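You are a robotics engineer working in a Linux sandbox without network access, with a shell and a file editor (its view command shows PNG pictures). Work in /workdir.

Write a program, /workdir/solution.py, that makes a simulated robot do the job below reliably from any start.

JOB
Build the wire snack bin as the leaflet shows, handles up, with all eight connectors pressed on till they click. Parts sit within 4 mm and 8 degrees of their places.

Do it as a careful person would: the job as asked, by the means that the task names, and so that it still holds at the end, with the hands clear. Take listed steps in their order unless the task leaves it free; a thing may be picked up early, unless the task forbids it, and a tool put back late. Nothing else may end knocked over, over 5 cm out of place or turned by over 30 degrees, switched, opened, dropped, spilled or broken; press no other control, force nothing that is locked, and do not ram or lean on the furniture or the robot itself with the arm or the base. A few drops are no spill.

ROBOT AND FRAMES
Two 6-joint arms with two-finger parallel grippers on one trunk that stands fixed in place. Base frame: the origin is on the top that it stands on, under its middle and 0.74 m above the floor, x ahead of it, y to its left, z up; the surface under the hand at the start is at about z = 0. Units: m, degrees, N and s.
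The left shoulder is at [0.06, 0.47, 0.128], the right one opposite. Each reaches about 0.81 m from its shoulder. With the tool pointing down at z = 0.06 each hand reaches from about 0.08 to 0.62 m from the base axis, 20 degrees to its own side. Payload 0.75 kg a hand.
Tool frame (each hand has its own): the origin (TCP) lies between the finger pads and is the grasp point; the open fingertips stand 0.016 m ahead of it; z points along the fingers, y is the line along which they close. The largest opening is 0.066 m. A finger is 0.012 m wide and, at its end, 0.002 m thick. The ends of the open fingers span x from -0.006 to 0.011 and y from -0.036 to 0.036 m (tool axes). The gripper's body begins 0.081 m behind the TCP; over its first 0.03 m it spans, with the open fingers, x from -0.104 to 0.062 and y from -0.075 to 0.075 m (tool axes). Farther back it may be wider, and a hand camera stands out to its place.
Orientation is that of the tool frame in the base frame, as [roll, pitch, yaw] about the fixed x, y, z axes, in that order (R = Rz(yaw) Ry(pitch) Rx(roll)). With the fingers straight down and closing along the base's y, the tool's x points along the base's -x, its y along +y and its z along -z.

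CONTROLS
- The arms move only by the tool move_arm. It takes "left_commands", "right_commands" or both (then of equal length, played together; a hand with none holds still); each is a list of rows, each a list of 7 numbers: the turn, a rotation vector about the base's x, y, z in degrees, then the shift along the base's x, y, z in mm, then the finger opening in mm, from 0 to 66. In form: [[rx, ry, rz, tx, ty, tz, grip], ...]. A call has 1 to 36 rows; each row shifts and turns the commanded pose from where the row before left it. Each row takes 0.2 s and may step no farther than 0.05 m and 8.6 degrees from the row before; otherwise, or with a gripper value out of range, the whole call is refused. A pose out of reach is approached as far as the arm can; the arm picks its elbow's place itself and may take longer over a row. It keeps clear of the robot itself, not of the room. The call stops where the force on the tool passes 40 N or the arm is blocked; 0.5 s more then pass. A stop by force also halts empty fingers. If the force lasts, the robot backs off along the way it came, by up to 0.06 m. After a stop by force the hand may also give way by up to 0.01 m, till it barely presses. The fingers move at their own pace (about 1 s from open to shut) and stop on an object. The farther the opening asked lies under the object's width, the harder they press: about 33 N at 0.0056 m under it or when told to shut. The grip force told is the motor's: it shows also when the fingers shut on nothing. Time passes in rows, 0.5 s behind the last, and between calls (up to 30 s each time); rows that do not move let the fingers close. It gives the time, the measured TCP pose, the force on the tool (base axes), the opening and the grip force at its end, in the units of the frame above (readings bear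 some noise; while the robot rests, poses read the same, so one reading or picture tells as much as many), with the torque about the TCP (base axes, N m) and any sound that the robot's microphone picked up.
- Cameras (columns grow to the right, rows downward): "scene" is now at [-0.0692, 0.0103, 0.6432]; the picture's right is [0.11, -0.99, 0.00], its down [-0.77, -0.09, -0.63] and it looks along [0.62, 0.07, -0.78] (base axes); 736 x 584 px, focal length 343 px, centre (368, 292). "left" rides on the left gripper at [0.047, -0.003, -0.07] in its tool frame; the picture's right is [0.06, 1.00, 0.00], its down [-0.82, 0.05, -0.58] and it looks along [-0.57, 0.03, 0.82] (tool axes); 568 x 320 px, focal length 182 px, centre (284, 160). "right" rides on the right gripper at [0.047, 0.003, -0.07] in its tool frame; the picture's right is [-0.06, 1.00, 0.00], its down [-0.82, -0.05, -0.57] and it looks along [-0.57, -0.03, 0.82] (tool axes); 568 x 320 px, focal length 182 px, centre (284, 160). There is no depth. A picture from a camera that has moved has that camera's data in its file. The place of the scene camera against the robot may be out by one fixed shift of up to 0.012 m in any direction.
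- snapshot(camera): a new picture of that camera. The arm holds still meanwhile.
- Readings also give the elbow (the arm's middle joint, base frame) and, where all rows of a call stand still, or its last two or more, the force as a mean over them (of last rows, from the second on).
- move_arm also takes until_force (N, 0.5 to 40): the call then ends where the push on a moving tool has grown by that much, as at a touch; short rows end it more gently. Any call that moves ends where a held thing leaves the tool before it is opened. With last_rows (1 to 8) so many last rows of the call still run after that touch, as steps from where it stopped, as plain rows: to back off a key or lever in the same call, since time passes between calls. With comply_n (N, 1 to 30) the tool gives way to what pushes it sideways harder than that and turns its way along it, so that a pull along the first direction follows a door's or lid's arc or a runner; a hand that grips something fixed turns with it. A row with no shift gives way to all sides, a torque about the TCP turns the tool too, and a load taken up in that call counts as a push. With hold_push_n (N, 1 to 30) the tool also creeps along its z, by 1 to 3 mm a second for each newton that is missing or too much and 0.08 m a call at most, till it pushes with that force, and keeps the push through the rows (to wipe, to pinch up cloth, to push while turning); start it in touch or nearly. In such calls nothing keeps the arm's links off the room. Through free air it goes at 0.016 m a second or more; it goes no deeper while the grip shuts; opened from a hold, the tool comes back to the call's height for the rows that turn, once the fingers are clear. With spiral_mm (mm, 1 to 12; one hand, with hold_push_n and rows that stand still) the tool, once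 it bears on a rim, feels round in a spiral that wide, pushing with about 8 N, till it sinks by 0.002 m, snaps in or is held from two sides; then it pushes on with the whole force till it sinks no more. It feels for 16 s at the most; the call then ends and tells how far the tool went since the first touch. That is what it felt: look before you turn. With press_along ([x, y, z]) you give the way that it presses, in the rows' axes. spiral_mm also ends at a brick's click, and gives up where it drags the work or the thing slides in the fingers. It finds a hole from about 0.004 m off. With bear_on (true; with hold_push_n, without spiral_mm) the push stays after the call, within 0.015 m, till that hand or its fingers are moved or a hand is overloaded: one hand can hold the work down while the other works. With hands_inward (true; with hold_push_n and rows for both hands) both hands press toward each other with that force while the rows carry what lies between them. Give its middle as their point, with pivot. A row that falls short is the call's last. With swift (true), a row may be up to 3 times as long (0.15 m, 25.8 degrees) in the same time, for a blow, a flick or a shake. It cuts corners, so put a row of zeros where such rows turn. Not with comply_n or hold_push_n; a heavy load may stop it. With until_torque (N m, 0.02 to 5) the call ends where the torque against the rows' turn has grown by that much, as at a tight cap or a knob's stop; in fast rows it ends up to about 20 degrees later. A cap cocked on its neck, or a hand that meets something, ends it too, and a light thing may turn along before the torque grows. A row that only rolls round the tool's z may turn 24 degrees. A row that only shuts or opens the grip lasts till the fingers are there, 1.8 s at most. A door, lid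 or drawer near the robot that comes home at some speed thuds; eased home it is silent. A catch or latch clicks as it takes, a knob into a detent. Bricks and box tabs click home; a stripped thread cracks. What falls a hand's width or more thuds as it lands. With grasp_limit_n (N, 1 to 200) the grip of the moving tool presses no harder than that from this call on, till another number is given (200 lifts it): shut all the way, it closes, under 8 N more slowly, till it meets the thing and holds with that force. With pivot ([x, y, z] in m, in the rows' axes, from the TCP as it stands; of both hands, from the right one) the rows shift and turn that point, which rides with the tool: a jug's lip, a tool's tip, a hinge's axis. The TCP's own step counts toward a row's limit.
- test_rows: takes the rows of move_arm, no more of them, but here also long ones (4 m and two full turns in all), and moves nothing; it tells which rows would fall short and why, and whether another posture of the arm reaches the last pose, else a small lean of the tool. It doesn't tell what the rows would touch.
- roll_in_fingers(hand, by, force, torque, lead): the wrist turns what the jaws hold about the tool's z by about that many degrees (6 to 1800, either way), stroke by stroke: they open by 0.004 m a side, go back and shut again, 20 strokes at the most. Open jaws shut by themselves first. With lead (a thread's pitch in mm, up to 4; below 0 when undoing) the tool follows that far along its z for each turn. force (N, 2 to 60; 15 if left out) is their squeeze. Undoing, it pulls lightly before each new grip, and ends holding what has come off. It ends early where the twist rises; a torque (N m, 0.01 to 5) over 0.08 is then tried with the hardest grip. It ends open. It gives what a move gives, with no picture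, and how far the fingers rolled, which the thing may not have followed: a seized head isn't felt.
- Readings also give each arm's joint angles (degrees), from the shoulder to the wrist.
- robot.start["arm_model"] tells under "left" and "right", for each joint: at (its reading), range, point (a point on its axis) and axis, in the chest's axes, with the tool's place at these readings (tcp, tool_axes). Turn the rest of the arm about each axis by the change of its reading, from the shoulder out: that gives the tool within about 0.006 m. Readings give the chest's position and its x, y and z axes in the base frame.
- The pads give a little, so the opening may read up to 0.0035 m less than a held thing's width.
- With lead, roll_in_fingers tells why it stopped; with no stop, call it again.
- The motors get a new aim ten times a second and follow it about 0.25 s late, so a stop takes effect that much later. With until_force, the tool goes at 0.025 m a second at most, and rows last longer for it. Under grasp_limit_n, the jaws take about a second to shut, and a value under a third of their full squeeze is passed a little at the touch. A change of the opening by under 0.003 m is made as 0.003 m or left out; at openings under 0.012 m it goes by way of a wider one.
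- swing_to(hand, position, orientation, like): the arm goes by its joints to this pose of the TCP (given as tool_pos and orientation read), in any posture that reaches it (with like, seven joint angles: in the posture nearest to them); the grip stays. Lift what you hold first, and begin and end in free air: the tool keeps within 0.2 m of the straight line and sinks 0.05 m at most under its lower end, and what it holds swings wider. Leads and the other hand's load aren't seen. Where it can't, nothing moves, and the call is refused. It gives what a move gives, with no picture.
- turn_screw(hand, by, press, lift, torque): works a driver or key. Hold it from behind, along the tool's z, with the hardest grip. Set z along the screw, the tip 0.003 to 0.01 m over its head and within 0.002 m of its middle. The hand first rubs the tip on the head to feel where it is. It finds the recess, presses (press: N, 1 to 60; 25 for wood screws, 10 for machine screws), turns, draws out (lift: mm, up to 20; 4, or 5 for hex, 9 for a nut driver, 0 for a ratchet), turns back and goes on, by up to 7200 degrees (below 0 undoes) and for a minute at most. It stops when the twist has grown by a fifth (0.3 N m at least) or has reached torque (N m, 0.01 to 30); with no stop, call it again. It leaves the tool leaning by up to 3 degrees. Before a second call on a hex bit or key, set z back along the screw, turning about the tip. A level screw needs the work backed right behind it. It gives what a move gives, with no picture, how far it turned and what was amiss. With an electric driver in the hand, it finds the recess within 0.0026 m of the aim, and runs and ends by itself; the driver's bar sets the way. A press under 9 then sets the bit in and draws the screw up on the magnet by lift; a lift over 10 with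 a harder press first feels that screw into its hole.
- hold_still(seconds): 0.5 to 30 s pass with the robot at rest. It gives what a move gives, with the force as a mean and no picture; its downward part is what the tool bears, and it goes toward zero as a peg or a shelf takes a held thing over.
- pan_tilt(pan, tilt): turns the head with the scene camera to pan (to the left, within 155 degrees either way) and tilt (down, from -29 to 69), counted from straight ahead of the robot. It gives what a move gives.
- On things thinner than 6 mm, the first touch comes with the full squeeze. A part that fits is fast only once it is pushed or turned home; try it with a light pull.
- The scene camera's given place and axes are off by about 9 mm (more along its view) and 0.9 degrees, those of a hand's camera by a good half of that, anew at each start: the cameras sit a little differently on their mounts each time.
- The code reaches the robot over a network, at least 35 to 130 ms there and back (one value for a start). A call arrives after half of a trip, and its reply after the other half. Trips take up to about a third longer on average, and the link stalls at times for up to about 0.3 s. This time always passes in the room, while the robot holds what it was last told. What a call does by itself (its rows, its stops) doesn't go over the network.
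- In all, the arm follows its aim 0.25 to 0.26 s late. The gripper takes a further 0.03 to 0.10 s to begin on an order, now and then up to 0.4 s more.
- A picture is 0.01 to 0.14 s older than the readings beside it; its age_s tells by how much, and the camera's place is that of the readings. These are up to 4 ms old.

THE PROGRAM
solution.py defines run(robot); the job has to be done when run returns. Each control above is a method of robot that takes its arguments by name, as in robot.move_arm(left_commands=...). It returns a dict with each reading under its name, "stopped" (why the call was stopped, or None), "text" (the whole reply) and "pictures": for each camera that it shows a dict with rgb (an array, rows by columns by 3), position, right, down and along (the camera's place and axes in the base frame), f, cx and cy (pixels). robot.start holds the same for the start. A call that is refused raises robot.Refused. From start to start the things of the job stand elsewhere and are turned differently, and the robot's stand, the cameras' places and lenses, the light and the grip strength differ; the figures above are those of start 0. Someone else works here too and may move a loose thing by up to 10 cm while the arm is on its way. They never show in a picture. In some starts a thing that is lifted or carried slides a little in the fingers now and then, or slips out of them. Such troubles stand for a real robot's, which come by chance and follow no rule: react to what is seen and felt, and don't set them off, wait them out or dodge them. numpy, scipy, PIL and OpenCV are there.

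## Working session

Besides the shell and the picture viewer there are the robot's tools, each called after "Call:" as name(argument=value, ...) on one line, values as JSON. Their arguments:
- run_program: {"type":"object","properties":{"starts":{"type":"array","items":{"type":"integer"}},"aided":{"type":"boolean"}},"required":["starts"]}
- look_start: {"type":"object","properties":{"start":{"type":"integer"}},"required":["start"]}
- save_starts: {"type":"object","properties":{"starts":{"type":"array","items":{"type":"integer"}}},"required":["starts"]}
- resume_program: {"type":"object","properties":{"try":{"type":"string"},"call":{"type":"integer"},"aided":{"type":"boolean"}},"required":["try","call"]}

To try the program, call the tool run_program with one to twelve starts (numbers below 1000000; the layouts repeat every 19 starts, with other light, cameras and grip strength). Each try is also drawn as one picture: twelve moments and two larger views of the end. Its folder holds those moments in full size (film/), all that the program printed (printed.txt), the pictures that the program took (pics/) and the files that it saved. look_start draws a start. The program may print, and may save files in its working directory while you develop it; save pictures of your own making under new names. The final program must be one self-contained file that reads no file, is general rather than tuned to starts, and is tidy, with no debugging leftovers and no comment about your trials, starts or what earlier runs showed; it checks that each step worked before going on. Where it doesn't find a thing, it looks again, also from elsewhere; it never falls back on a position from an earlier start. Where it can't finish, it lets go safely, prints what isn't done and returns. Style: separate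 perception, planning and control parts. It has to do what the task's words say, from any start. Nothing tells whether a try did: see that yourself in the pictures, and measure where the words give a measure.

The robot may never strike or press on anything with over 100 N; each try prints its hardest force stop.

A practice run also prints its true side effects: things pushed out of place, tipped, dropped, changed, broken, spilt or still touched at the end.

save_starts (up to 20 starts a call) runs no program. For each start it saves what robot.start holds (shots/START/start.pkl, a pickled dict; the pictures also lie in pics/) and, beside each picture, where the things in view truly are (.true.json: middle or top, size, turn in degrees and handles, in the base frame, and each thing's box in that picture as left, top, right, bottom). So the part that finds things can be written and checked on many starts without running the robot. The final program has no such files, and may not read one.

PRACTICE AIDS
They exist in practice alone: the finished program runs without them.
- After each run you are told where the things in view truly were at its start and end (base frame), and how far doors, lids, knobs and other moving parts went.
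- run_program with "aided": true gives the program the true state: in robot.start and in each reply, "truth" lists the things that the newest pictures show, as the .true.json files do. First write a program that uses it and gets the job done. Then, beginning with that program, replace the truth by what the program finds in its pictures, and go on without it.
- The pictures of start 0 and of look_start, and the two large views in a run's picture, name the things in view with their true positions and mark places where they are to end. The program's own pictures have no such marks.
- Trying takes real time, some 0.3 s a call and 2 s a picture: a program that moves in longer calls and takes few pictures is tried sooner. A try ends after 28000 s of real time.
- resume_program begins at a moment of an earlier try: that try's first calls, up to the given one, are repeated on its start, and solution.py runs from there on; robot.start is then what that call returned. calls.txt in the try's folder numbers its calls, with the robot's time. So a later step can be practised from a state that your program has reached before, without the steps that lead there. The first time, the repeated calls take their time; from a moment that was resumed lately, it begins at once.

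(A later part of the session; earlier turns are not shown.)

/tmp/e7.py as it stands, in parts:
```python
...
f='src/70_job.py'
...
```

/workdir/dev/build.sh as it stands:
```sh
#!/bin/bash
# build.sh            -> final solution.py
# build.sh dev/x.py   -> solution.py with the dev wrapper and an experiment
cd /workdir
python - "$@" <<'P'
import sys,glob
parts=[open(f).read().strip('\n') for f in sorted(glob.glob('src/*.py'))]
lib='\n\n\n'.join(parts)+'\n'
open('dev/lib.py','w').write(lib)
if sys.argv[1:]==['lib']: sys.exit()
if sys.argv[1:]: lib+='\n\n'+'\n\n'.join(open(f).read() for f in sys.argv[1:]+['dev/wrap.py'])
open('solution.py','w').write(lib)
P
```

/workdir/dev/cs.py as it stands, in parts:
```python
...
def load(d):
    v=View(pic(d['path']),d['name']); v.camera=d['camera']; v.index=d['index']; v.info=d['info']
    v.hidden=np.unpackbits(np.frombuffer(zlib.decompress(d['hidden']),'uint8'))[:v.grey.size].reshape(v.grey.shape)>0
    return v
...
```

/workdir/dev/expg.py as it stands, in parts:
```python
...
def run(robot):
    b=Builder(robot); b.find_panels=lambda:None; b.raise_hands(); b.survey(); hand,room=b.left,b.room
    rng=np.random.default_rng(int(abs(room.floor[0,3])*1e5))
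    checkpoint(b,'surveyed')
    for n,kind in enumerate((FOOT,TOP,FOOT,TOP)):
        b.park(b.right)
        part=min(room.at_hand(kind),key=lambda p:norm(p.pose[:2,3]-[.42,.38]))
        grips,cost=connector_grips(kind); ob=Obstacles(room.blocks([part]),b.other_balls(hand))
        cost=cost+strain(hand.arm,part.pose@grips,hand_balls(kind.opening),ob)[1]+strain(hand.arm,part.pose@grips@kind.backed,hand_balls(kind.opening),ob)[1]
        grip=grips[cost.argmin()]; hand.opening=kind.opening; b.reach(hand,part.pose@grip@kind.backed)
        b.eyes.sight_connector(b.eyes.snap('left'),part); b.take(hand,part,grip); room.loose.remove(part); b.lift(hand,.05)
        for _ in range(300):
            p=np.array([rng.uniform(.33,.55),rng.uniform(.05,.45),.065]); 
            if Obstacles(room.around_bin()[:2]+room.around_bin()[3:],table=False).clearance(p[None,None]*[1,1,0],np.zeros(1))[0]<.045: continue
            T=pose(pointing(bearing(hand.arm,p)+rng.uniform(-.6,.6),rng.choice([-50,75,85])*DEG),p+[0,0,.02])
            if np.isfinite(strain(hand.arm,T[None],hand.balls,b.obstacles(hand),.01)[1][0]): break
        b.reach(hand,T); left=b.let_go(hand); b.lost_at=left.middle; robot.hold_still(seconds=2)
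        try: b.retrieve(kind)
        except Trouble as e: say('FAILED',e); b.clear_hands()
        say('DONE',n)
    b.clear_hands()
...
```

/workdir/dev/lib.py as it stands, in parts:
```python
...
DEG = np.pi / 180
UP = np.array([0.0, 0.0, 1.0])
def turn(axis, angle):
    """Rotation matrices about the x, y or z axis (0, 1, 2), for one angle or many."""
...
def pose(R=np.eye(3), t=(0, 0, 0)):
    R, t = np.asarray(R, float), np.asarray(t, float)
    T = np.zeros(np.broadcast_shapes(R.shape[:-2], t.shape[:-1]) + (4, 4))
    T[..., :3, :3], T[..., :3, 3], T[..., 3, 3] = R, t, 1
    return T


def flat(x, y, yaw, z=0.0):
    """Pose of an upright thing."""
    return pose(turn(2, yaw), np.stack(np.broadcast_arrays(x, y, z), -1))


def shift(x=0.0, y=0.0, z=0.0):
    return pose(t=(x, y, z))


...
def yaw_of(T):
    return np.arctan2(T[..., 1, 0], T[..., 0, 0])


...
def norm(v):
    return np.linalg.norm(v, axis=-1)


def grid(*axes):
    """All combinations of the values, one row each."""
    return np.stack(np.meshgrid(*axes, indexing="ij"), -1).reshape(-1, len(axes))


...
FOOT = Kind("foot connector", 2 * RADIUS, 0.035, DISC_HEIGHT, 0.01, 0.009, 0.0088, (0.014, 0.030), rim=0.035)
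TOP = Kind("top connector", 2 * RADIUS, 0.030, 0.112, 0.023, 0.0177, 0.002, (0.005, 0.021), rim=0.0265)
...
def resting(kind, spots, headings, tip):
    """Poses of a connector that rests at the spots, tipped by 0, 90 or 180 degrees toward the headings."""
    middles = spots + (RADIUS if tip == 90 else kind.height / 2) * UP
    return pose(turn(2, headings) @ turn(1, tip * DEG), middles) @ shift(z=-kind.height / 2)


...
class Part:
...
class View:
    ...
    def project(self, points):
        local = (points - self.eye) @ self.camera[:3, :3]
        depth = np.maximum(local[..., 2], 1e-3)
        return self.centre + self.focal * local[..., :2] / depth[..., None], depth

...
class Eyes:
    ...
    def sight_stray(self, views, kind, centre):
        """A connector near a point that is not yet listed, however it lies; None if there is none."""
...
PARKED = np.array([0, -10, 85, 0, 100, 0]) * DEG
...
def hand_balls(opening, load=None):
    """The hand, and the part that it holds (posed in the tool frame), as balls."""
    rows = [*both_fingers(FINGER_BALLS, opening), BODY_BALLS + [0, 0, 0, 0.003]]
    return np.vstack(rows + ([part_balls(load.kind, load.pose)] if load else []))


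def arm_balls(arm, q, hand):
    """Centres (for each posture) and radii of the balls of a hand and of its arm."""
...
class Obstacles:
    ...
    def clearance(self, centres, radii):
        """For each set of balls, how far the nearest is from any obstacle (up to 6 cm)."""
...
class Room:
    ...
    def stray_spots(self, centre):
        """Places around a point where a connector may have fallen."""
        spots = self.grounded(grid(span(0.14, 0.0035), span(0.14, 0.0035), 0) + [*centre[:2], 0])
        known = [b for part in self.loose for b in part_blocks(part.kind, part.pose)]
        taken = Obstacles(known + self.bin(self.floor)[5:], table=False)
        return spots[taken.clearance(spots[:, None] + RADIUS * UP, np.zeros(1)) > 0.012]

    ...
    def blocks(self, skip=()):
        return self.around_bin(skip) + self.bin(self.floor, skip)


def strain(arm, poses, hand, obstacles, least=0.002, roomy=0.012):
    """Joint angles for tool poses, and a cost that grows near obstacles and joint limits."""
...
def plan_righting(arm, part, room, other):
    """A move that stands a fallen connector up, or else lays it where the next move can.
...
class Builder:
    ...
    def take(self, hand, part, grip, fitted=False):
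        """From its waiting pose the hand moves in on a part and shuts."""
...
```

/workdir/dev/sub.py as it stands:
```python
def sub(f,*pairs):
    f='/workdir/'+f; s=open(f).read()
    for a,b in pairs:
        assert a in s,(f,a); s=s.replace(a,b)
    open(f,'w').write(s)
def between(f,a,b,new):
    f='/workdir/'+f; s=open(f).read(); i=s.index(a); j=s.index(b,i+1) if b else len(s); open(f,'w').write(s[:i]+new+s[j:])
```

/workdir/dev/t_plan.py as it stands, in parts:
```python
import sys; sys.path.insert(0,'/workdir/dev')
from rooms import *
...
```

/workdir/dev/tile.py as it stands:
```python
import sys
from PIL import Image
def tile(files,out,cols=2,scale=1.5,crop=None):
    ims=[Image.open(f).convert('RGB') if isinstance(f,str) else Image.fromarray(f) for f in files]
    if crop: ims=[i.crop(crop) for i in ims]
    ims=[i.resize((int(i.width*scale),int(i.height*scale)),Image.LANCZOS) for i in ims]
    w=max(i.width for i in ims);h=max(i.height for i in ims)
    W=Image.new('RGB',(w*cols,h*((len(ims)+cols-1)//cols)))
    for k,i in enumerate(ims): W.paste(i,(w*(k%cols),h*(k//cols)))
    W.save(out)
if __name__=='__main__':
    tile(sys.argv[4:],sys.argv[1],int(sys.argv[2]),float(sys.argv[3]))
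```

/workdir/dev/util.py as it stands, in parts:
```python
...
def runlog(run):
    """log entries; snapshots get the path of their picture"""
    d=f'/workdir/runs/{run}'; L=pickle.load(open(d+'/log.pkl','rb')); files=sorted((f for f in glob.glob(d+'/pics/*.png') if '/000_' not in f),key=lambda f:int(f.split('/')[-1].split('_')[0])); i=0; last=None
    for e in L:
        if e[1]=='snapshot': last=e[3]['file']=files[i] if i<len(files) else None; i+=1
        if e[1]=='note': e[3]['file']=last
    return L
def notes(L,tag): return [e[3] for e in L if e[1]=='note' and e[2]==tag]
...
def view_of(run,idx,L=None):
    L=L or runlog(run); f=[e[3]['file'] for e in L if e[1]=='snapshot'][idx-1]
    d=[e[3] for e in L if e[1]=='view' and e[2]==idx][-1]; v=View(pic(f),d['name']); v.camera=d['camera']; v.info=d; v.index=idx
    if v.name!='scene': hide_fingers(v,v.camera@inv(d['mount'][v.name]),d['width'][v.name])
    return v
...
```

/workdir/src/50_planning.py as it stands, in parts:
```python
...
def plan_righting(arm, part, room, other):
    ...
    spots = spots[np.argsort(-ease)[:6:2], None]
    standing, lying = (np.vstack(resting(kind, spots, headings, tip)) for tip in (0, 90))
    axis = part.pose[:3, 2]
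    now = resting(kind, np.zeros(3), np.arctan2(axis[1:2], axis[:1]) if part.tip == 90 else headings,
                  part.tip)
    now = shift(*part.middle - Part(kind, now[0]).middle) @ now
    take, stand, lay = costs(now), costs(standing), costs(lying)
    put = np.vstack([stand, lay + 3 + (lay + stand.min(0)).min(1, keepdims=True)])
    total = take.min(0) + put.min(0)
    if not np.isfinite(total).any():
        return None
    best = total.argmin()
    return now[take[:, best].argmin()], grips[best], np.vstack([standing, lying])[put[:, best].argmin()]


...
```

Call:
run_program(starts=[1,2,5,7], aided=true)

```text
start 1: the program ran to its end; ended at 99 s after 40 calls; force stops 0; side effects: none; picture: runs/018_start1/film.png
truly, at the start (base frame, m): wire floor panel middle [0.505, 0.113, 0.008], turned 126.0 degrees; long wire panel middle [0.486, -0.285, 0.073], turned 173.0 degrees; short wire panel middle [0.492, -0.238, 0.062], turned 173.0 degrees; long wire panel middle [0.498, -0.19, 0.073], turned 173.0 degrees; short wire panel middle [0.504, -0.142, 0.062], turned 173.0 degrees; foot connector middle [0.623, 0.412, 0.022], turned 108.0 degrees; top connector middle [0.322, 0.375, 0.015], turned 3.0 degrees; foot connector middle [0.614, 0.479, 0.022], turned -125.0 degrees; top connector middle [0.494, 0.486, 0.019], turned -48.0 degrees; foot connector middle [0.558, 0.386, 0.022], turned 93.0 degrees; top connector middle [0.337, 0.457, 0.015], turned -149.0 degrees; foot connector middle [0.554, 0.466, 0.022], turned 93.0 degrees; top connector middle [0.42, 0.459, 0.019], turned 93.0 degrees; wire bin leaflet middle [0.191, 0.087, 0.133], turned 87.0 degrees; connector tray middle [0.523, 0.424, 0.006], turned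 93.0 degrees; panel tray middle [0.495, -0.216, 0.011], turned 83.0 degrees
truly, at the end (base frame, m): wire floor panel middle [0.505, 0.113, 0.008], turned 126.0 degrees; long wire panel middle [0.486, -0.285, 0.073], turned 173.0 degrees; short wire panel middle [0.492, -0.238, 0.062], turned 173.0 degrees; long wire panel middle [0.498, -0.19, 0.073], turned 173.0 degrees; short wire panel middle [0.504, -0.142, 0.062], turned 173.0 degrees; foot connector middle [0.623, 0.412, 0.022], turned 108.0 degrees; top connector middle [0.322, 0.375, 0.015], turned 3.0 degrees; foot connector middle [0.614, 0.479, 0.022], turned -125.0 degrees; top connector middle [0.494, 0.486, 0.019], turned -48.0 degrees; foot connector middle [0.558, 0.386, 0.022], turned 93.0 degrees; top connector middle [0.337, 0.457, 0.015], turned -149.0 degrees; foot connector middle [0.554, 0.466, 0.022], turned 93.0 degrees; top connector middle [0.42, 0.459, 0.019], turned 93.0 degrees; connector tray middle [0.523, 0.424, 0.006], turned 93.0 degrees; wire bin leaflet middle [0.191, 0.087, 0.133], turned 87.0 degrees; panel tray middle [0.495, -0.216, 0.011], turned 83.0 degrees
Traceback (most recent call last):
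  File "solution.py", line 2587, in run
    try: _run(SPY)
         ~~~~^^^^^
  File "solution.py", line 2444, in run
    checkpoint(b,'surveyed')
    ~~~~~~~~~~^^^^^^^^^^^^^^
  File "solution.py", line 2522, in checkpoint
    def checkpoint(b,tag): _pk.dump(b,open(f'ck_{SPY.n}.pkl','wb')); say('checkpoint',tag,SPY.n)
                           ~~~~~~~~^^^^^^^^^^^^^^^^^^^^^^^^^^^^^^^^
AttributeError: Can't get local object 'run.<locals>.<lambda>'

calls 40 pics 18 wall 67 cpu 9

start 2: the program ran to its end; ended at 77 s after 36 calls; force stops 0; side effects: none; picture: runs/018_start2/film.png
truly, at the start (base frame, m): wire floor panel middle [0.483, 0.066, 0.008], turned 174.0 degrees; long wire panel middle [0.476, -0.3, 0.073], turned 161.0 degrees; short wire panel middle [0.491, -0.255, 0.062], turned 161.0 degrees; long wire panel middle [0.506, -0.209, 0.073], turned 161.0 degrees; short wire panel middle [0.521, -0.164, 0.062], turned 161.0 degrees; foot connector middle [0.602, 0.451, 0.022], turned -53.0 degrees; top connector middle [0.485, 0.367, 0.019], turned 135.0 degrees; foot connector middle [0.56, 0.357, 0.022], turned -2.0 degrees; top connector middle [0.49, 0.467, 0.019], turned -84.0 degrees; foot connector middle [0.329, 0.371, 0.018], turned -67.0 degrees; top connector middle [0.409, 0.345, 0.019], turned 90.0 degrees; foot connector middle [0.543, 0.425, 0.022], turned 90.0 degrees; top connector middle [0.324, 0.443, 0.015], turned 53.0 degrees; wire bin leaflet middle [0.194, 0.048, 0.133], turned 91.0 degrees; panel tray middle [0.498, -0.234, 0.011], turned 71.0 degrees; connector tray middle [0.51, 0.385, 0.006], turned 90.0 degrees
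truly, at the end (base frame, m): wire floor panel middle [0.483, 0.066, 0.008], turned 174.0 degrees; long wire panel middle [0.476, -0.3, 0.073], turned 161.0 degrees; short wire panel middle [0.491, -0.255, 0.062], turned 161.0 degrees; long wire panel middle [0.506, -0.209, 0.073], turned 161.0 degrees; short wire panel middle [0.521, -0.164, 0.062], turned 161.0 degrees; foot connector middle [0.602, 0.451, 0.022], turned -53.0 degrees; top connector middle [0.485, 0.367, 0.019], turned 135.0 degrees; foot connector middle [0.56, 0.357, 0.022], turned -2.0 degrees; top connector middle [0.49, 0.467, 0.019], turned -84.0 degrees; foot connector middle [0.329, 0.371, 0.018], turned -67.0 degrees; top connector middle [0.409, 0.345, 0.019], turned 90.0 degrees; foot connector middle [0.543, 0.425, 0.022], turned 90.0 degrees; top connector middle [0.324, 0.443, 0.015], turned 53.0 degrees; connector tray middle [0.51, 0.385, 0.006], turned 90.0 degrees; panel tray middle [0.498, -0.234, 0.011], turned 71.0 degrees
Traceback (most recent call last):
  File "solution.py", line 2587, in run
    try: _run(SPY)
         ~~~~^^^^^
  File "solution.py", line 2444, in run
    checkpoint(b,'surveyed')
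    ~~~~~~~~~~^^^^^^^^^^^^^^
  File "solution.py", line 2522, in checkpoint
    def checkpoint(b,tag): _pk.dump(b,open(f'ck_{SPY.n}.pkl','wb')); say('checkpoint',tag,SPY.n)
                           ~~~~~~~~^^^^^^^^^^^^^^^^^^^^^^^^^^^^^^^^
AttributeError: Can't get local object 'run.<locals>.<lambda>'

calls 36 pics 17 wall 55 cpu 7

start 5: the program ran to its end; ended at 88 s after 36 calls; force stops 0; side effects: none; picture: runs/018_start5/film.png
truly, at the start (base frame, m): wire floor panel middle [0.497, 0.131, 0.008], turned 19.0 degrees; long wire panel middle [0.527, -0.263, 0.073], turned 176.0 degrees; short wire panel middle [0.531, -0.215, 0.062], turned 176.0 degrees; long wire panel middle [0.535, -0.167, 0.073], turned 176.0 degrees; short wire panel middle [0.538, -0.12, 0.062], turned 176.0 degrees; foot connector middle [0.618, 0.347, 0.022], turned 91.0 degrees; top connector middle [0.484, 0.346, 0.019], turned 91.0 degrees; foot connector middle [0.561, 0.455, 0.022], turned -30.0 degrees; top connector middle [0.409, 0.415, 0.019], turned 180.0 degrees; foot connector middle [0.551, 0.346, 0.022], turned 91.0 degrees; top connector middle [0.414, 0.468, 0.019], turned -48.0 degrees; foot connector middle [0.502, 0.446, 0.022], turned -80.0 degrees; top connector middle [0.346, 0.382, 0.015], turned 31.0 degrees; wire bin leaflet middle [0.175, 0.115, 0.133], turned 90.0 degrees; connector tray middle [0.517, 0.386, 0.006], turned 91.0 degrees; panel tray middle [0.533, -0.194, 0.011], turned 86.0 degrees
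truly, at the end (base frame, m): wire floor panel middle [0.497, 0.131, 0.008], turned 19.0 degrees; long wire panel middle [0.527, -0.263, 0.073], turned 176.0 degrees; short wire panel middle [0.531, -0.215, 0.062], turned 176.0 degrees; long wire panel middle [0.535, -0.167, 0.073], turned 176.0 degrees; short wire panel middle [0.538, -0.12, 0.062], turned 176.0 degrees; foot connector middle [0.618, 0.347, 0.022], turned 91.0 degrees; top connector middle [0.484, 0.346, 0.019], turned 91.0 degrees; foot connector middle [0.561, 0.455, 0.022], turned -30.0 degrees; top connector middle [0.409, 0.415, 0.019], turned 180.0 degrees; foot connector middle [0.551, 0.346, 0.022], turned 91.0 degrees; top connector middle [0.414, 0.468, 0.019], turned -48.0 degrees; foot connector middle [0.502, 0.446, 0.022], turned -80.0 degrees; top connector middle [0.346, 0.382, 0.015], turned 31.0 degrees; connector tray middle [0.517, 0.386, 0.006], turned 91.0 degrees; wire bin leaflet middle [0.175, 0.115, 0.133], turned 90.0 degrees
Traceback (most recent call last):
  File "solution.py", line 2587, in run
    try: _run(SPY)
         ~~~~^^^^^
  File "solution.py", line 2444, in run
    checkpoint(b,'surveyed')
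    ~~~~~~~~~~^^^^^^^^^^^^^^
  File "solution.py", line 2522, in checkpoint
    def checkpoint(b,tag): _pk.dump(b,open(f'ck_{SPY.n}.pkl','wb')); say('checkpoint',tag,SPY.n)
                           ~~~~~~~~^^^^^^^^^^^^^^^^^^^^^^^^^^^^^^^^
AttributeError: Can't get local object 'run.<locals>.<lambda>'

calls 36 pics 17 wall 60 cpu 7

start 7: the program ran to its end; ended at 83 s after 40 calls; force stops 0; side effects: none; picture: runs/018_start7/film.png
truly, at the start (base frame, m): wire floor panel middle [0.51, 0.154, 0.008], turned -34.0 degrees; long wire panel middle [0.519, -0.2, 0.073], turned -175.0 degrees; short wire panel middle [0.515, -0.153, 0.062], turned -175.0 degrees; long wire panel middle [0.511, -0.104, 0.073], turned -175.0 degrees; short wire panel middle [0.507, -0.057, 0.062], turned -175.0 degrees; foot connector middle [0.606, 0.431, 0.022], turned -16.0 degrees; top connector middle [0.469, 0.419, 0.019], turned 4.0 degrees; foot connector middle [0.609, 0.518, 0.022], turned 159.0 degrees; top connector middle [0.348, 0.492, 0.015], turned 18.0 degrees; foot connector middle [0.543, 0.395, 0.022], turned 90.0 degrees; top connector middle [0.417, 0.519, 0.019], turned -45.0 degrees; foot connector middle [0.514, 0.503, 0.022], turned 106.0 degrees; top connector middle [0.324, 0.431, 0.015], turned 163.0 degrees; wire bin leaflet middle [0.2, 0.099, 0.133], turned 100.0 degrees; connector tray middle [0.51, 0.435, 0.006], turned 90.0 degrees; panel tray middle [0.513, -0.131, 0.011], turned 95.0 degrees
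truly, at the end (base frame, m): wire floor panel middle [0.51, 0.154, 0.008], turned -34.0 degrees; long wire panel middle [0.519, -0.2, 0.073], turned -175.0 degrees; short wire panel middle [0.515, -0.153, 0.062], turned -175.0 degrees; long wire panel middle [0.511, -0.104, 0.073], turned -175.0 degrees; short wire panel middle [0.507, -0.057, 0.062], turned -175.0 degrees; foot connector middle [0.606, 0.431, 0.022], turned -16.0 degrees; top connector middle [0.469, 0.419, 0.019], turned 4.0 degrees; foot connector middle [0.609, 0.518, 0.022], turned 159.0 degrees; top connector middle [0.348, 0.492, 0.015], turned 18.0 degrees; foot connector middle [0.543, 0.395, 0.022], turned 90.0 degrees; top connector middle [0.417, 0.519, 0.019], turned -45.0 degrees; foot connector middle [0.514, 0.503, 0.022], turned 106.0 degrees; top connector middle [0.324, 0.431, 0.015], turned 163.0 degrees; connector tray middle [0.51, 0.435, 0.006], turned 90.0 degrees
Traceback (most recent call last):
  File "solution.py", line 2587, in run
    try: _run(SPY)
         ~~~~^^^^^
  File "solution.py", line 2444, in run
    checkpoint(b,'surveyed')
    ~~~~~~~~~~^^^^^^^^^^^^^^
  File "solution.py", line 2522, in checkpoint
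    def checkpoint(b,tag): _pk.dump(b,open(f'ck_{SPY.n}.pkl','wb')); say('checkpoint',tag,SPY.n)
                           ~~~~~~~~^^^^^^^^^^^^^^^^^^^^^^^^^^^^^^^^
AttributeError: Can't get local object 'run.<locals>.<lambda>'

calls 40 pics 19 wall 63 cpu 12
```

```bash
cd /workdir; sed -i 's/b=Builder(robot); b.find_panels=lambda:None;/Builder.find_panels=lambda s:None; b=Builder(robot);/' dev/expg.py; cat > /tmp/a4.py <<'E'
from util import *
rng=np.random.default_rng(0)
for run in ('017_start60','017_start65','017_start72'):
    cks=sorted(glob.glob(f'runs/{run}/ck_*'),key=lambda f:int(f.split('_')[-1][:-4]))
    for ck in cks[0],cks[-3]:
        b=pickle.load(open(ck,'rb')); room=b.room; arm=b.left.arm; other=arm_balls(b.right.arm,PARKED,hand_balls(.066)); o=[]
        t=time.time()
        for k in range(24):
            c=np.array([rng.uniform(.33,.6),rng.uniform(.0,.5),0]); spots=room.stray_spots(c); s=spots[norm(spots-c).argmin()]
            tip=(90,90,180)[k%3]; kind=(FOOT,TOP)[k%2]
            part=Part(kind,resting(kind,s,rng.uniform(0,6.3),tip)); n=0
            while part.tip and n<4:
                p=plan_righting(arm,part,room,other)
                if not p: n='x'; break
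                assert norm(Part(kind,p[0]).middle-part.middle)<1e-6 and (p[0][:3,2]@part.pose[:3,2]>.99)
                part=Part(kind,p[2]); n+=1
            o.append('%s%s'%('L' if tip==90 else 'I',n)+('(%d,%d %d)'%(*s[:2]*1000,1000*Obstacles(room.blocks()[4:],table=False).clearance(s[None,None]+.018*UP,np.zeros(1))[0]) if n=='x' else ''))
        print(len(room.built),*o,'%.1f'%(time.time()-t))
E
dev/py /tmp/a4.py
```

```text
0 L2 L2 Ix(493,364 19) Lx(578,407 13) Lx(561,16 12) I2 L1 L2 I2 L1 L1 I2 Lx(461,444 22) L2 I2 Lx(570,113 16) L2 I2 Lx(420,75 12) L2 I2 L2 Lx(373,453 12) I2 36.2
9 L2 Lx(444,310 16) Ix(586,230 24) Lx(464,264 14) Lx(441,367 13) Ix(581,57 13) L2 Lx(563,490 37) I2 Lx(562,239 12) L1 Ix(475,221 16) L2 L2 Ix(531,256 12) L1 Lx(422,215 16) Ix(481,129 16) Lx(569,112 12) Lx(414,303 12) Ix(573,269 12) Lx(441,409 12) Lx(588,184 25) Ix(490,424 25) 28.3
0 L1 L2 I2 L2 L2 I2 Lx(461,488 60) L2 I2 Lx(598,157 29) Lx(564,409 12) I2 Lx(562,123 16) Lx(507,357 14) I2 Lx(486,97 16) Lx(471,44 16) Ix(484,0 12) L2 Lx(380,336 14) I2 L2 L1 I2 34.6
9 Lx(579,250 12) L2 Ix(349,35 41) Lx(501,251 12) Lx(511,159 16) Ix(454,253 12) Lx(355,289 30) Lx(541,254 12) I2 L2 L2 Ix(569,190 12) L2 L1 I2 Lx(417,398 14) Lx(427,208 16) Ix(360,203 16) L1 L2 Ix(571,201 12) Lx(592,251 23) Lx(583,245 12) Ix(519,146 16) 29.9
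0 Lx(484,46 16) L2 I2 Lx(575,342 14) L2 I2 Lx(473,406 17) Lx(424,85 16) I2 Lx(367,359 12) Lx(381,431 27) I2 L1 L1 I2 L2 Lx(543,278 48) Ix(480,6 16) L2 L2 I2 Lx(371,294 60) L2 I2 37.0
9 Lx(551,292 34) Lx(399,36 49) Ix(486,81 12) Lx(366,222 12) L2 Ix(525,41 37) Lx(470,213 16) L1 I2 Lx(456,412 20) L2 I2 Lx(532,43 35) Lx(437,115 13) Ix(355,2 60) Lx(597,132 19) Lx(376,293 26) Ix(523,490 46) L2 L1 Ix(472,113 13) Lx(375,288 23) L1 Ix(498,206 16) 29.1
```

```bash
cd /workdir; cat > /tmp/a5.py <<'E'
from util import *
rng=np.random.default_rng(0)
run='017_start65'
ck=sorted(glob.glob(f'runs/{run}/ck_*'),key=lambda f:int(f.split('_')[-1][:-4]))[0]
b=pickle.load(open(ck,'rb')); room=b.room; arm=b.left.arm; other=arm_balls(b.right.arm,PARKED,hand_balls(.066))
room.loose=[p for p in room.loose if not p.kind.slots]
kind=FOOT
pitch, flip = grid(np.arange(0, 360, 10) * DEG, [0, np.pi]).T
grips = pose(turn(1, pitch) @ turn(2, flip), kind.height / 2 * UP) @ shift(x=-0.002, z=-0.007)
hand, obstacles = hand_balls(kind.opening), Obstacles(room.blocks(), other)
for s in ([.461,.488,.004],[.598,.157,0],[.55,.3,0.004],[.4,.3,0],[.6,.4,.004],[.5,.05,.004]):
    o=[]
    for h in range(0,180,15):
        held=resting(kind,np.array(s),h*DEG,90)@grips
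        o.append('%d/%d'%(np.isfinite(strain(arm,held,hand,obstacles)[1]).sum(),np.isfinite(sum(strain(arm,T,hand,obstacles)[1] for T in (held,held@kind.backed,shift(z=.04)@held))).sum()))
    print(s,*o)
E
dev/py /tmp/a5.py
```

```text
[0.461, 0.488, 0.004] 10/8 20/18 22/20 22/21 22/22 22/22 22/22 22/22 22/22 22/22 22/21 22/21
[0.598, 0.157, 0] 4/4 0/0 0/0 0/0 0/0 0/0 8/7 8/8 10/8 10/9 3/2 9/8
[0.55, 0.3, 0.004] 15/13 15/13 18/16 19/16 20/19 19/17 19/17 17/15 15/15 15/13 11/9 7/6
[0.4, 0.3, 0] 0/0 0/0 0/0 0/0 0/0 0/0 0/0 0/0 0/0 0/0 0/0 0/0
[0.6, 0.4, 0.004] 8/7 13/12 13/13 15/13 17/15 22/20 23/21 18/16 16/14 13/13 13/12 7/6
[0.5, 0.05, 0.004] 0/0 0/0 0/0 0/0 3/3 5/5 6/6 3/3 2/2 0/0 0/0 0/0
```

```bash
cd /workdir; cat > /tmp/a6.py <<'E'
from util import *
run='017_start65'
ck=sorted(glob.glob(f'runs/{run}/ck_*'),key=lambda f:int(f.split('_')[-1][:-4]))[0]
b=pickle.load(open(ck,'rb')); room=b.room; arm=b.left.arm; other=arm_balls(b.right.arm,PARKED,hand_balls(.066))
print(room.tray[:2,3],yaw_of(room.tray)/DEG,[(p.pose[:3,3]*1000).round() for p in room.loose if p.kind.slots])
for h in range(0,360,30):
    part=Part(FOOT,resting(FOOT,np.array([.461,.488,.004]),h*DEG,90)); o=[]
    for n in range(3):
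        p=plan_righting(arm,part,room,other)
        if not p: o.append('x'); break
        part=Part(FOOT,p[2]); o.append(((part.middle*1000).round(),part.tip))
        if not part.tip: break
    print(h,o)
E
dev/py /tmp/a6.py
```

```text
[0.5  0.38] 0.44291206911230224 [array([537., 423.,   4.]), array([324., 481.,   1.]), array([537., 343.,   4.]), array([593., 401.,   5.]), array([402., 427.,   5.]), array([326., 386.,   0.]), array([412., 347.,   5.]), array([470., 343.,   5.])]
0 [(array([425., 525.,  18.]), 0)]
30 [(array([425., 525.,  18.]), 0)]
60 [(array([425., 525.,  18.]), 0)]
90 [(array([425., 525.,  18.]), 0)]
120 [(array([425., 525.,  18.]), 0)]
150 [(array([425., 525.,  18.]), 0)]
180 [(array([425., 525.,  18.]), 90), (array([425., 525.,  18.]), 0)]
210 [(array([425., 525.,  18.]), 0)]
240 [(array([500., 525.,  18.]), 0)]
270 [(array([425., 525.,  18.]), 90), (array([425., 525.,  18.]), 0)]
300 [(array([500., 525.,  18.]), 0)]
330 [(array([500., 525.,  18.]), 0)]
```

```bash
cd /workdir; cat > /tmp/e9.py <<'E'
import sys; sys.path.insert(0,'/workdir/dev')
from sub import *
sub('src/50_planning.py',('''    pitch, flip = grid(np.arange(0, 360, 10) * DEG, [0, np.pi]).T
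    grips = pose(turn(1, pitch) @ turn(2, flip), kind.height / 2 * UP) @ shift(x=-0.002, z=-0.007)
''','''    pitch, flip, back = grid(np.arange(0, 360, 10) * DEG, [0, np.pi], [0.007, 0.011]).T
    grips = pose(turn(1, pitch) @ turn(2, flip), kind.height / 2 * UP) @ flat(-0.002, 0, 0, -back)
'''),("total = take.min(0) + put.min(0)\n","total = take.min(0) + put.min(0) + 200 * back\n"))
E
python /tmp/e9.py; bash dev/build.sh dev/expg.py; dev/py /tmp/a6.py | tail -3
```

```text
270 [(array([500., 525.,  18.]), 0)]
300 [(array([500., 525.,  18.]), 0)]
330 [(array([450., 525.,  18.]), 0)]
```

Call:
run_program(starts=[1,2,7], aided=true)

```text
start 1: the program ran to its end; ended at 334 s after 141 calls; force stops 0; side effects: none; picture: runs/019_start1/film.png
truly, at the start (base frame, m): wire floor panel middle [0.505, 0.113, 0.008], turned 126.0 degrees; long wire panel middle [0.486, -0.285, 0.073], turned 173.0 degrees; short wire panel middle [0.492, -0.238, 0.062], turned 173.0 degrees; long wire panel middle [0.498, -0.19, 0.073], turned 173.0 degrees; short wire panel middle [0.504, -0.142, 0.062], turned 173.0 degrees; foot connector middle [0.623, 0.412, 0.022], turned 108.0 degrees; top connector middle [0.322, 0.375, 0.015], turned 3.0 degrees; foot connector middle [0.614, 0.479, 0.022], turned -125.0 degrees; top connector middle [0.494, 0.486, 0.019], turned -48.0 degrees; foot connector middle [0.558, 0.386, 0.022], turned 93.0 degrees; top connector middle [0.337, 0.457, 0.015], turned -149.0 degrees; foot connector middle [0.554, 0.466, 0.022], turned 93.0 degrees; top connector middle [0.42, 0.459, 0.019], turned 93.0 degrees; wire bin leaflet middle [0.191, 0.087, 0.133], turned 87.0 degrees; connector tray middle [0.523, 0.424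, 0.006], turned 93.0 degrees; panel tray middle [0.495, -0.216, 0.011], turned 83.0 degrees
truly, at the end (base frame, m): wire floor panel middle [0.505, 0.113, 0.008], turned 126.0 degrees; long wire panel middle [0.486, -0.285, 0.073], turned 173.0 degrees; short wire panel middle [0.492, -0.238, 0.062], turned 173.0 degrees; long wire panel middle [0.498, -0.19, 0.073], turned 173.0 degrees; short wire panel middle [0.504, -0.142, 0.062], turned 173.0 degrees; foot connector middle [0.623, 0.412, 0.022], turned 108.0 degrees; top connector middle [0.548, 0.373, 0.019], turned 121.0 degrees; foot connector middle [0.614, 0.479, 0.022], turned -125.0 degrees; top connector middle [0.494, 0.486, 0.019], turned -49.0 degrees; foot connector middle [0.547, 0.162, 0.024], turned -53.0 degrees; top connector middle [0.337, 0.457, 0.015], turned -149.0 degrees; foot connector middle [0.459, 0.473, 0.022], turned -119.0 degrees; top connector middle [0.369, 0.255, 0.015], turned 107.0 degrees; connector tray middle [0.523, 0.424, 0.006], turned 93.0 degrees; panel tray middle [0.495, -0.216, 0.011], turned 83.0 degrees
calls 141 pics 33 wall 284 cpu 21

start 2: the program ran to its end; ended at 448 s after 195 calls; force stops 0; side effects: none; picture: runs/019_start2/film.png
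truly, at the start (base frame, m): wire floor panel middle [0.483, 0.066, 0.008], turned 174.0 degrees; long wire panel middle [0.476, -0.3, 0.073], turned 161.0 degrees; short wire panel middle [0.491, -0.255, 0.062], turned 161.0 degrees; long wire panel middle [0.506, -0.209, 0.073], turned 161.0 degrees; short wire panel middle [0.521, -0.164, 0.062], turned 161.0 degrees; foot connector middle [0.602, 0.451, 0.022], turned -53.0 degrees; top connector middle [0.485, 0.367, 0.019], turned 135.0 degrees; foot connector middle [0.56, 0.357, 0.022], turned -2.0 degrees; top connector middle [0.49, 0.467, 0.019], turned -84.0 degrees; foot connector middle [0.329, 0.371, 0.018], turned -67.0 degrees; top connector middle [0.409, 0.345, 0.019], turned 90.0 degrees; foot connector middle [0.543, 0.425, 0.022], turned 90.0 degrees; top connector middle [0.324, 0.443, 0.015], turned 53.0 degrees; wire bin leaflet middle [0.194, 0.048, 0.133], turned 91.0 degrees; panel tray middle [0.498, -0.234, 0.011], turned 71.0 degrees; connector tray middle [0.51, 0.385, 0.006], turned 90.0 degrees
truly, at the end (base frame, m): wire floor panel middle [0.483, 0.066, 0.008], turned 174.0 degrees; long wire panel middle [0.476, -0.3, 0.073], turned 161.0 degrees; short wire panel middle [0.491, -0.255, 0.062], turned 161.0 degrees; long wire panel middle [0.506, -0.209, 0.073], turned 161.0 degrees; short wire panel middle [0.521, -0.164, 0.062], turned 161.0 degrees; foot connector middle [0.602, 0.451, 0.022], turned -53.0 degrees; top connector middle [0.432, 0.238, 0.015], turned -120.0 degrees; foot connector middle [0.56, 0.357, 0.022], turned -2.0 degrees; top connector middle [0.49, 0.467, 0.019], turned -84.0 degrees; foot connector middle [0.511, 0.427, 0.022], turned 171.0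 degrees; top connector middle [0.302, 0.221, 0.018], turned 3.0 degrees; foot connector middle [0.401, 0.526, 0.018], turned -82.0 degrees; top connector middle [0.324, 0.443, 0.015], turned 53.0 degrees; connector tray middle [0.51, 0.385, 0.006], turned 90.0 degrees; panel tray middle [0.498, -0.234, 0.011], turned 71.0 degrees
calls 195 pics 54 wall 361 cpu 42

start 7: the program ran to its end; ended at 457 s after 222 calls; force stops 0; side effects: none; picture: runs/019_start7/film.png
truly, at the start (base frame, m): wire floor panel middle [0.51, 0.154, 0.008], turned -34.0 degrees; long wire panel middle [0.519, -0.2, 0.073], turned -175.0 degrees; short wire panel middle [0.515, -0.153, 0.062], turned -175.0 degrees; long wire panel middle [0.511, -0.104, 0.073], turned -175.0 degrees; short wire panel middle [0.507, -0.057, 0.062], turned -175.0 degrees; foot connector middle [0.606, 0.431, 0.022], turned -16.0 degrees; top connector middle [0.469, 0.419, 0.019], turned 4.0 degrees; foot connector middle [0.609, 0.518, 0.022], turned 159.0 degrees; top connector middle [0.348, 0.492, 0.015], turned 18.0 degrees; foot connector middle [0.543, 0.395, 0.022], turned 90.0 degrees; top connector middle [0.417, 0.519, 0.019], turned -45.0 degrees; foot connector middle [0.514, 0.503, 0.022], turned 106.0 degrees; top connector middle [0.324, 0.431, 0.015], turned 163.0 degrees; wire bin leaflet middle [0.2, 0.099, 0.133], turned 100.0 degrees; connector tray middle [0.51, 0.435, 0.006], turned 90.0 degrees; panel tray middle [0.513, -0.131, 0.011], turned 95.0 degrees
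truly, at the end (base frame, m): wire floor panel middle [0.51, 0.154, 0.008], turned -34.0 degrees; long wire panel middle [0.519, -0.2, 0.073], turned -175.0 degrees; short wire panel middle [0.515, -0.153, 0.062], turned -175.0 degrees; long wire panel middle [0.511, -0.104, 0.073], turned -175.0 degrees; short wire panel middle [0.507, -0.057, 0.062], turned -175.0 degrees; foot connector middle [0.606, 0.431, 0.022], turned -16.0 degrees; top connector middle [0.351, 0.349, 0.015], turned 145.0 degrees; foot connector middle [0.609, 0.518, 0.022], turned 159.0 degrees; top connector middle [0.348, 0.492, 0.015], turned 18.0 degrees; foot connector middle [0.348, 0.255, 0.018], turned 76.0 degrees; top connector middle [0.417, 0.519, 0.019], turned -45.0 degrees; foot connector middle [0.514, 0.503, 0.022], turned 106.0 degrees; top connector middle [0.324, 0.431, 0.015], turned 163.0 degrees; connector tray middle [0.51, 0.435, 0.006], turned 90.0 degrees
calls 222 pics 45 wall 376 cpu 35
```

```bash
cd /workdir; for s in 1 2 7; do echo == $s; grep -E 'STRAY|FAILED|DONE|TROUBLE|  !' runs/019_start$s/trace.txt | cut -c1-200; done
```

```text
== 1
   STRAY (array([551., 155.,  23.]), 0, array([-0.  , -0.01,  1.  ])) truth [([0.547, 0.162, 0.024], 0, -53.0)]
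DONE 0
   TROUBLE in find_stray no free way for the left arm
   TROUBLE in retrieve no free way for the left arm
FAILED no free way for the left arm
DONE 1
   STRAY (array([466., 468.,  22.]), 0, array([-0.,  0.,  1.])) truth [([0.459, 0.473, 0.022], 0, -119.0)]
DONE 2
   STRAY (array([439., 363.,  22.]), 90, array([-0.58, -0.81, -0.  ])) truth [([0.548, 0.373, 0.019], 180, 121.0), ([0.433, 0.368, 0.022], 90, 145.0)]
   STRAY (array([374., 251.,  15.]), 0, array([0., 0., 1.])) truth [([0.548, 0.373, 0.019], 180, 121.0), ([0.369, 0.255, 0.015], 0, 107.0)]
DONE 3
== 2
   STRAY (array([512., 429.,  22.]), 90, array([0.13, 0.99, 0.  ])) truth [([0.511, 0.427, 0.022], 90, 171.0)]
   TROUBLE in retrieve the hand does not get at a fallen foot connector
FAILED the hand does not get at a fallen foot connector
DONE 0
   STRAY None truth [([0.302, 0.221, 0.018], 90, 3.0)]
   STRAY None truth [([0.302, 0.221, 0.018], 90, 3.0)]
   STRAY None truth [([0.302, 0.221, 0.018], 90, 3.0)]
   STRAY None truth [([0.302, 0.221, 0.018], 90, 3.0)]
   STRAY None truth [([0.302, 0.221, 0.018], 90, 3.0)]
   STRAY (array([496., 111.,  19.]), 90, array([-1.  ,  0.03,  0.04])) truth [([0.302, 0.221, 0.018], 90, 3.0)]
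   TROUBLE in take the grip missed the top connector
   TROUBLE in retrieve the grip missed the top connector
FAILED the grip missed the top connector
DONE 1
   STRAY (array([342., 268.,  18.]), 90, array([ 0.45,  0.89, -0.02])) truth [([0.511, 0.427, 0.022], 90, 171.0), ([0.341, 0.267, 0.018], 90, -27.0)]
   STRAY (array([400., 527.,  18.]), 0, array([ 0., -0.,  1.])) truth [([0.511, 0.427, 0.022], 90, 171.0), ([0.401, 0.526, 0.018], 0, -82.0)]
DONE 2
   STRAY None truth [([0.432, 0.238, 0.015], 180, -120.0), ([0.302, 0.221, 0.018], 90, 3.0)]
   STRAY (array([536., 121.,  25.]), 90, array([-0.07, -1.  ,  0.05])) truth [([0.432, 0.238, 0.015], 180, -120.0), ([0.302, 0.221, 0.018], 90, 3.0)]
   TROUBLE in take the grip missed the top connector
   TROUBLE in retrieve the grip missed the top connector
FAILED the grip missed the top connector
DONE 3
== 7
   STRAY (array([479., 224.,  24.]), 90, array([-0.44,  0.9 ,  0.01])) truth [([0.477, 0.229, 0.024], 90, 18.0)]
   STRAY (array([350., 251.,  18.]), 0, array([-0.,  0.,  1.])) truth [([0.348, 0.255, 0.018], 0, 76.0)]
DONE 0
   STRAY (array([484., 131.,  24.]), 90, array([-0.82,  0.57, -0.01])) truth [([0.485, 0.134, 0.024], 90, -125.0)]
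   STRAY (array([452., 403.,  22.]), 90, array([ 0.87,  0.5 , -0.01])) truth [([0.449, 0.407, 0.022], 90, -59.0)]
   STRAY (array([425., 376.,  20.]), 0, array([ 0.  , -0.01,  1.  ])) truth [([0.423, 0.38, 0.019], 0, -14.0)]
DONE 1
   STRAY (array([447., 194.,  24.]), 90, array([-0.53,  0.85,  0.  ])) truth [([0.445, 0.198, 0.024], 90, -51.0)]
   STRAY (array([350., 251.,  18.]), 0, array([-0.,  0.,  1.])) truth [([0.348, 0.255, 0.018], 0, 76.0)]
DONE 2
   STRAY (array([353., 345.,  19.]), 0, array([ 0., -0.,  1.])) truth [([0.351, 0.349, 0.015], 180, 145.0)]
DONE 3
```

```bash
cd /workdir; cat > dev/t_stray.py <<'E'
from util import *
import os
def cases(runs):
    C=[]
    for run in runs:
        L=runlog(run); sn=[e for e in L if e[1]=='snapshot']
        for n in notes(L,'stray'):
            ts={tuple(t['centre']):t for i in n['idx'] for t in sn[i-1][3]['truth'] if t['name']==n['kind'].name}
            known=np.array([p.middle for p in n['room'].loose])
            C.append((run,[view_of(run,i,L) for i in n['idx']],n,[t for t in ts.values() if norm(known-t['centre']).min()>.015]))
    return C
class H(Eyes):
    def __init__(s,room): s.room=room
if __name__=='__main__':
    runs=[d.split('/')[-1] for d in sorted(glob.glob('runs/019_*')+glob.glob('runs/020_*'))]
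    ims=[]
    for run,views,n,ts in cases(runs):
        t0=time.time(); r=H(n['room']).sight_stray(views,n['kind'],n['centre'])
        ts=[t for t in ts if abs(t['centre'][:2]-n['centre'][:2]).max()<.14]
        t=min(ts,key=lambda t:norm(t['centre']-(r.middle if r else n['centre']))) if ts else None
        ok=(t is None) if r is None else (t is not None and norm(t['centre']-r.middle)<.012 and t['tilt']==r.tip)
        print(run[-7:],n['idx'][0],n['kind'].name[:4],'ok' if ok else 'BAD',r and ((r.middle*1000).round(),r.tip),t and (t['centre'],t['tilt']),'%.1f'%(time.time()-t0))
        if t and (not ok or len(sys.argv)>1):
            for v in views:
                u,w=np.clip(v.project(np.array([t['centre']]))[0][0].astype(int),0,[567,319]); im=np.pad(v.rgb.astype('uint8'),((30,30),(30,30),(0,0)))[w:w+60,u:u+60]; ims.append(im)
    if ims: tile(ims,'/tmp/o.png',6,4)
E
dev/py dev/t_stray.py
```

```text
_start1 19 foot ok (array([551., 155.,  23.]), 0) ([0.547, 0.162, 0.024], 0) 1.5
_start1 24 foot ok (array([466., 468.,  22.]), 0) ([0.459, 0.473, 0.022], 0) 1.8
_start1 28 top  ok (array([439., 363.,  22.]), 90) ([0.433, 0.368, 0.022], 90) 3.0
_start1 31 top  ok (array([374., 251.,  15.]), 0) ([0.369, 0.255, 0.015], 0) 3.6
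_start2 19 foot ok (array([512., 429.,  22.]), 90) ([0.511, 0.427, 0.022], 90) 1.3
_start2 23 top  ok None None 2.6
_start2 26 top  ok None None 2.4
_start2 29 top  ok None None 2.0
_start2 32 top  BAD None ([0.302, 0.221, 0.018], 90) 2.6
_start2 35 top  ok None None 2.2
_start2 38 top  BAD (array([496., 111.,  19.]), 90) None 3.4
_start2 42 foot ok (array([342., 268.,  18.]), 90) ([0.341, 0.267, 0.018], 90) 1.7
_start2 45 foot ok (array([400., 527.,  18.]), 0) ([0.401, 0.526, 0.018], 0) 1.8
_start2 49 top  BAD None ([0.302, 0.221, 0.018], 90) 2.7
_start2 52 top  BAD (array([536., 121.,  25.]), 90) None 2.6
_start7 19 foot ok (array([479., 224.,  24.]), 90) ([0.477, 0.229, 0.024], 90) 1.4
_start7 22 foot ok (array([350., 251.,  18.]), 0) ([0.348, 0.255, 0.018], 0) 1.4
_start7 26 top  ok (array([484., 131.,  24.]), 90) ([0.485, 0.134, 0.024], 90) 2.7
_start7 29 top  ok (array([452., 403.,  22.]), 90) ([0.449, 0.407, 0.022], 90) 2.8
_start7 32 top  ok (array([425., 376.,  20.]), 0) ([0.423, 0.38, 0.019], 0) 2.5
_start7 36 foot ok (array([447., 194.,  24.]), 90) ([0.445, 0.198, 0.024], 90) 1.3
_start7 39 foot ok (array([350., 251.,  18.]), 0) ([0.348, 0.255, 0.018], 0) 1.3
_start7 43 top  BAD (array([353., 345.,  19.]), 0) ([0.351, 0.349, 0.015], 180) 2.7
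```

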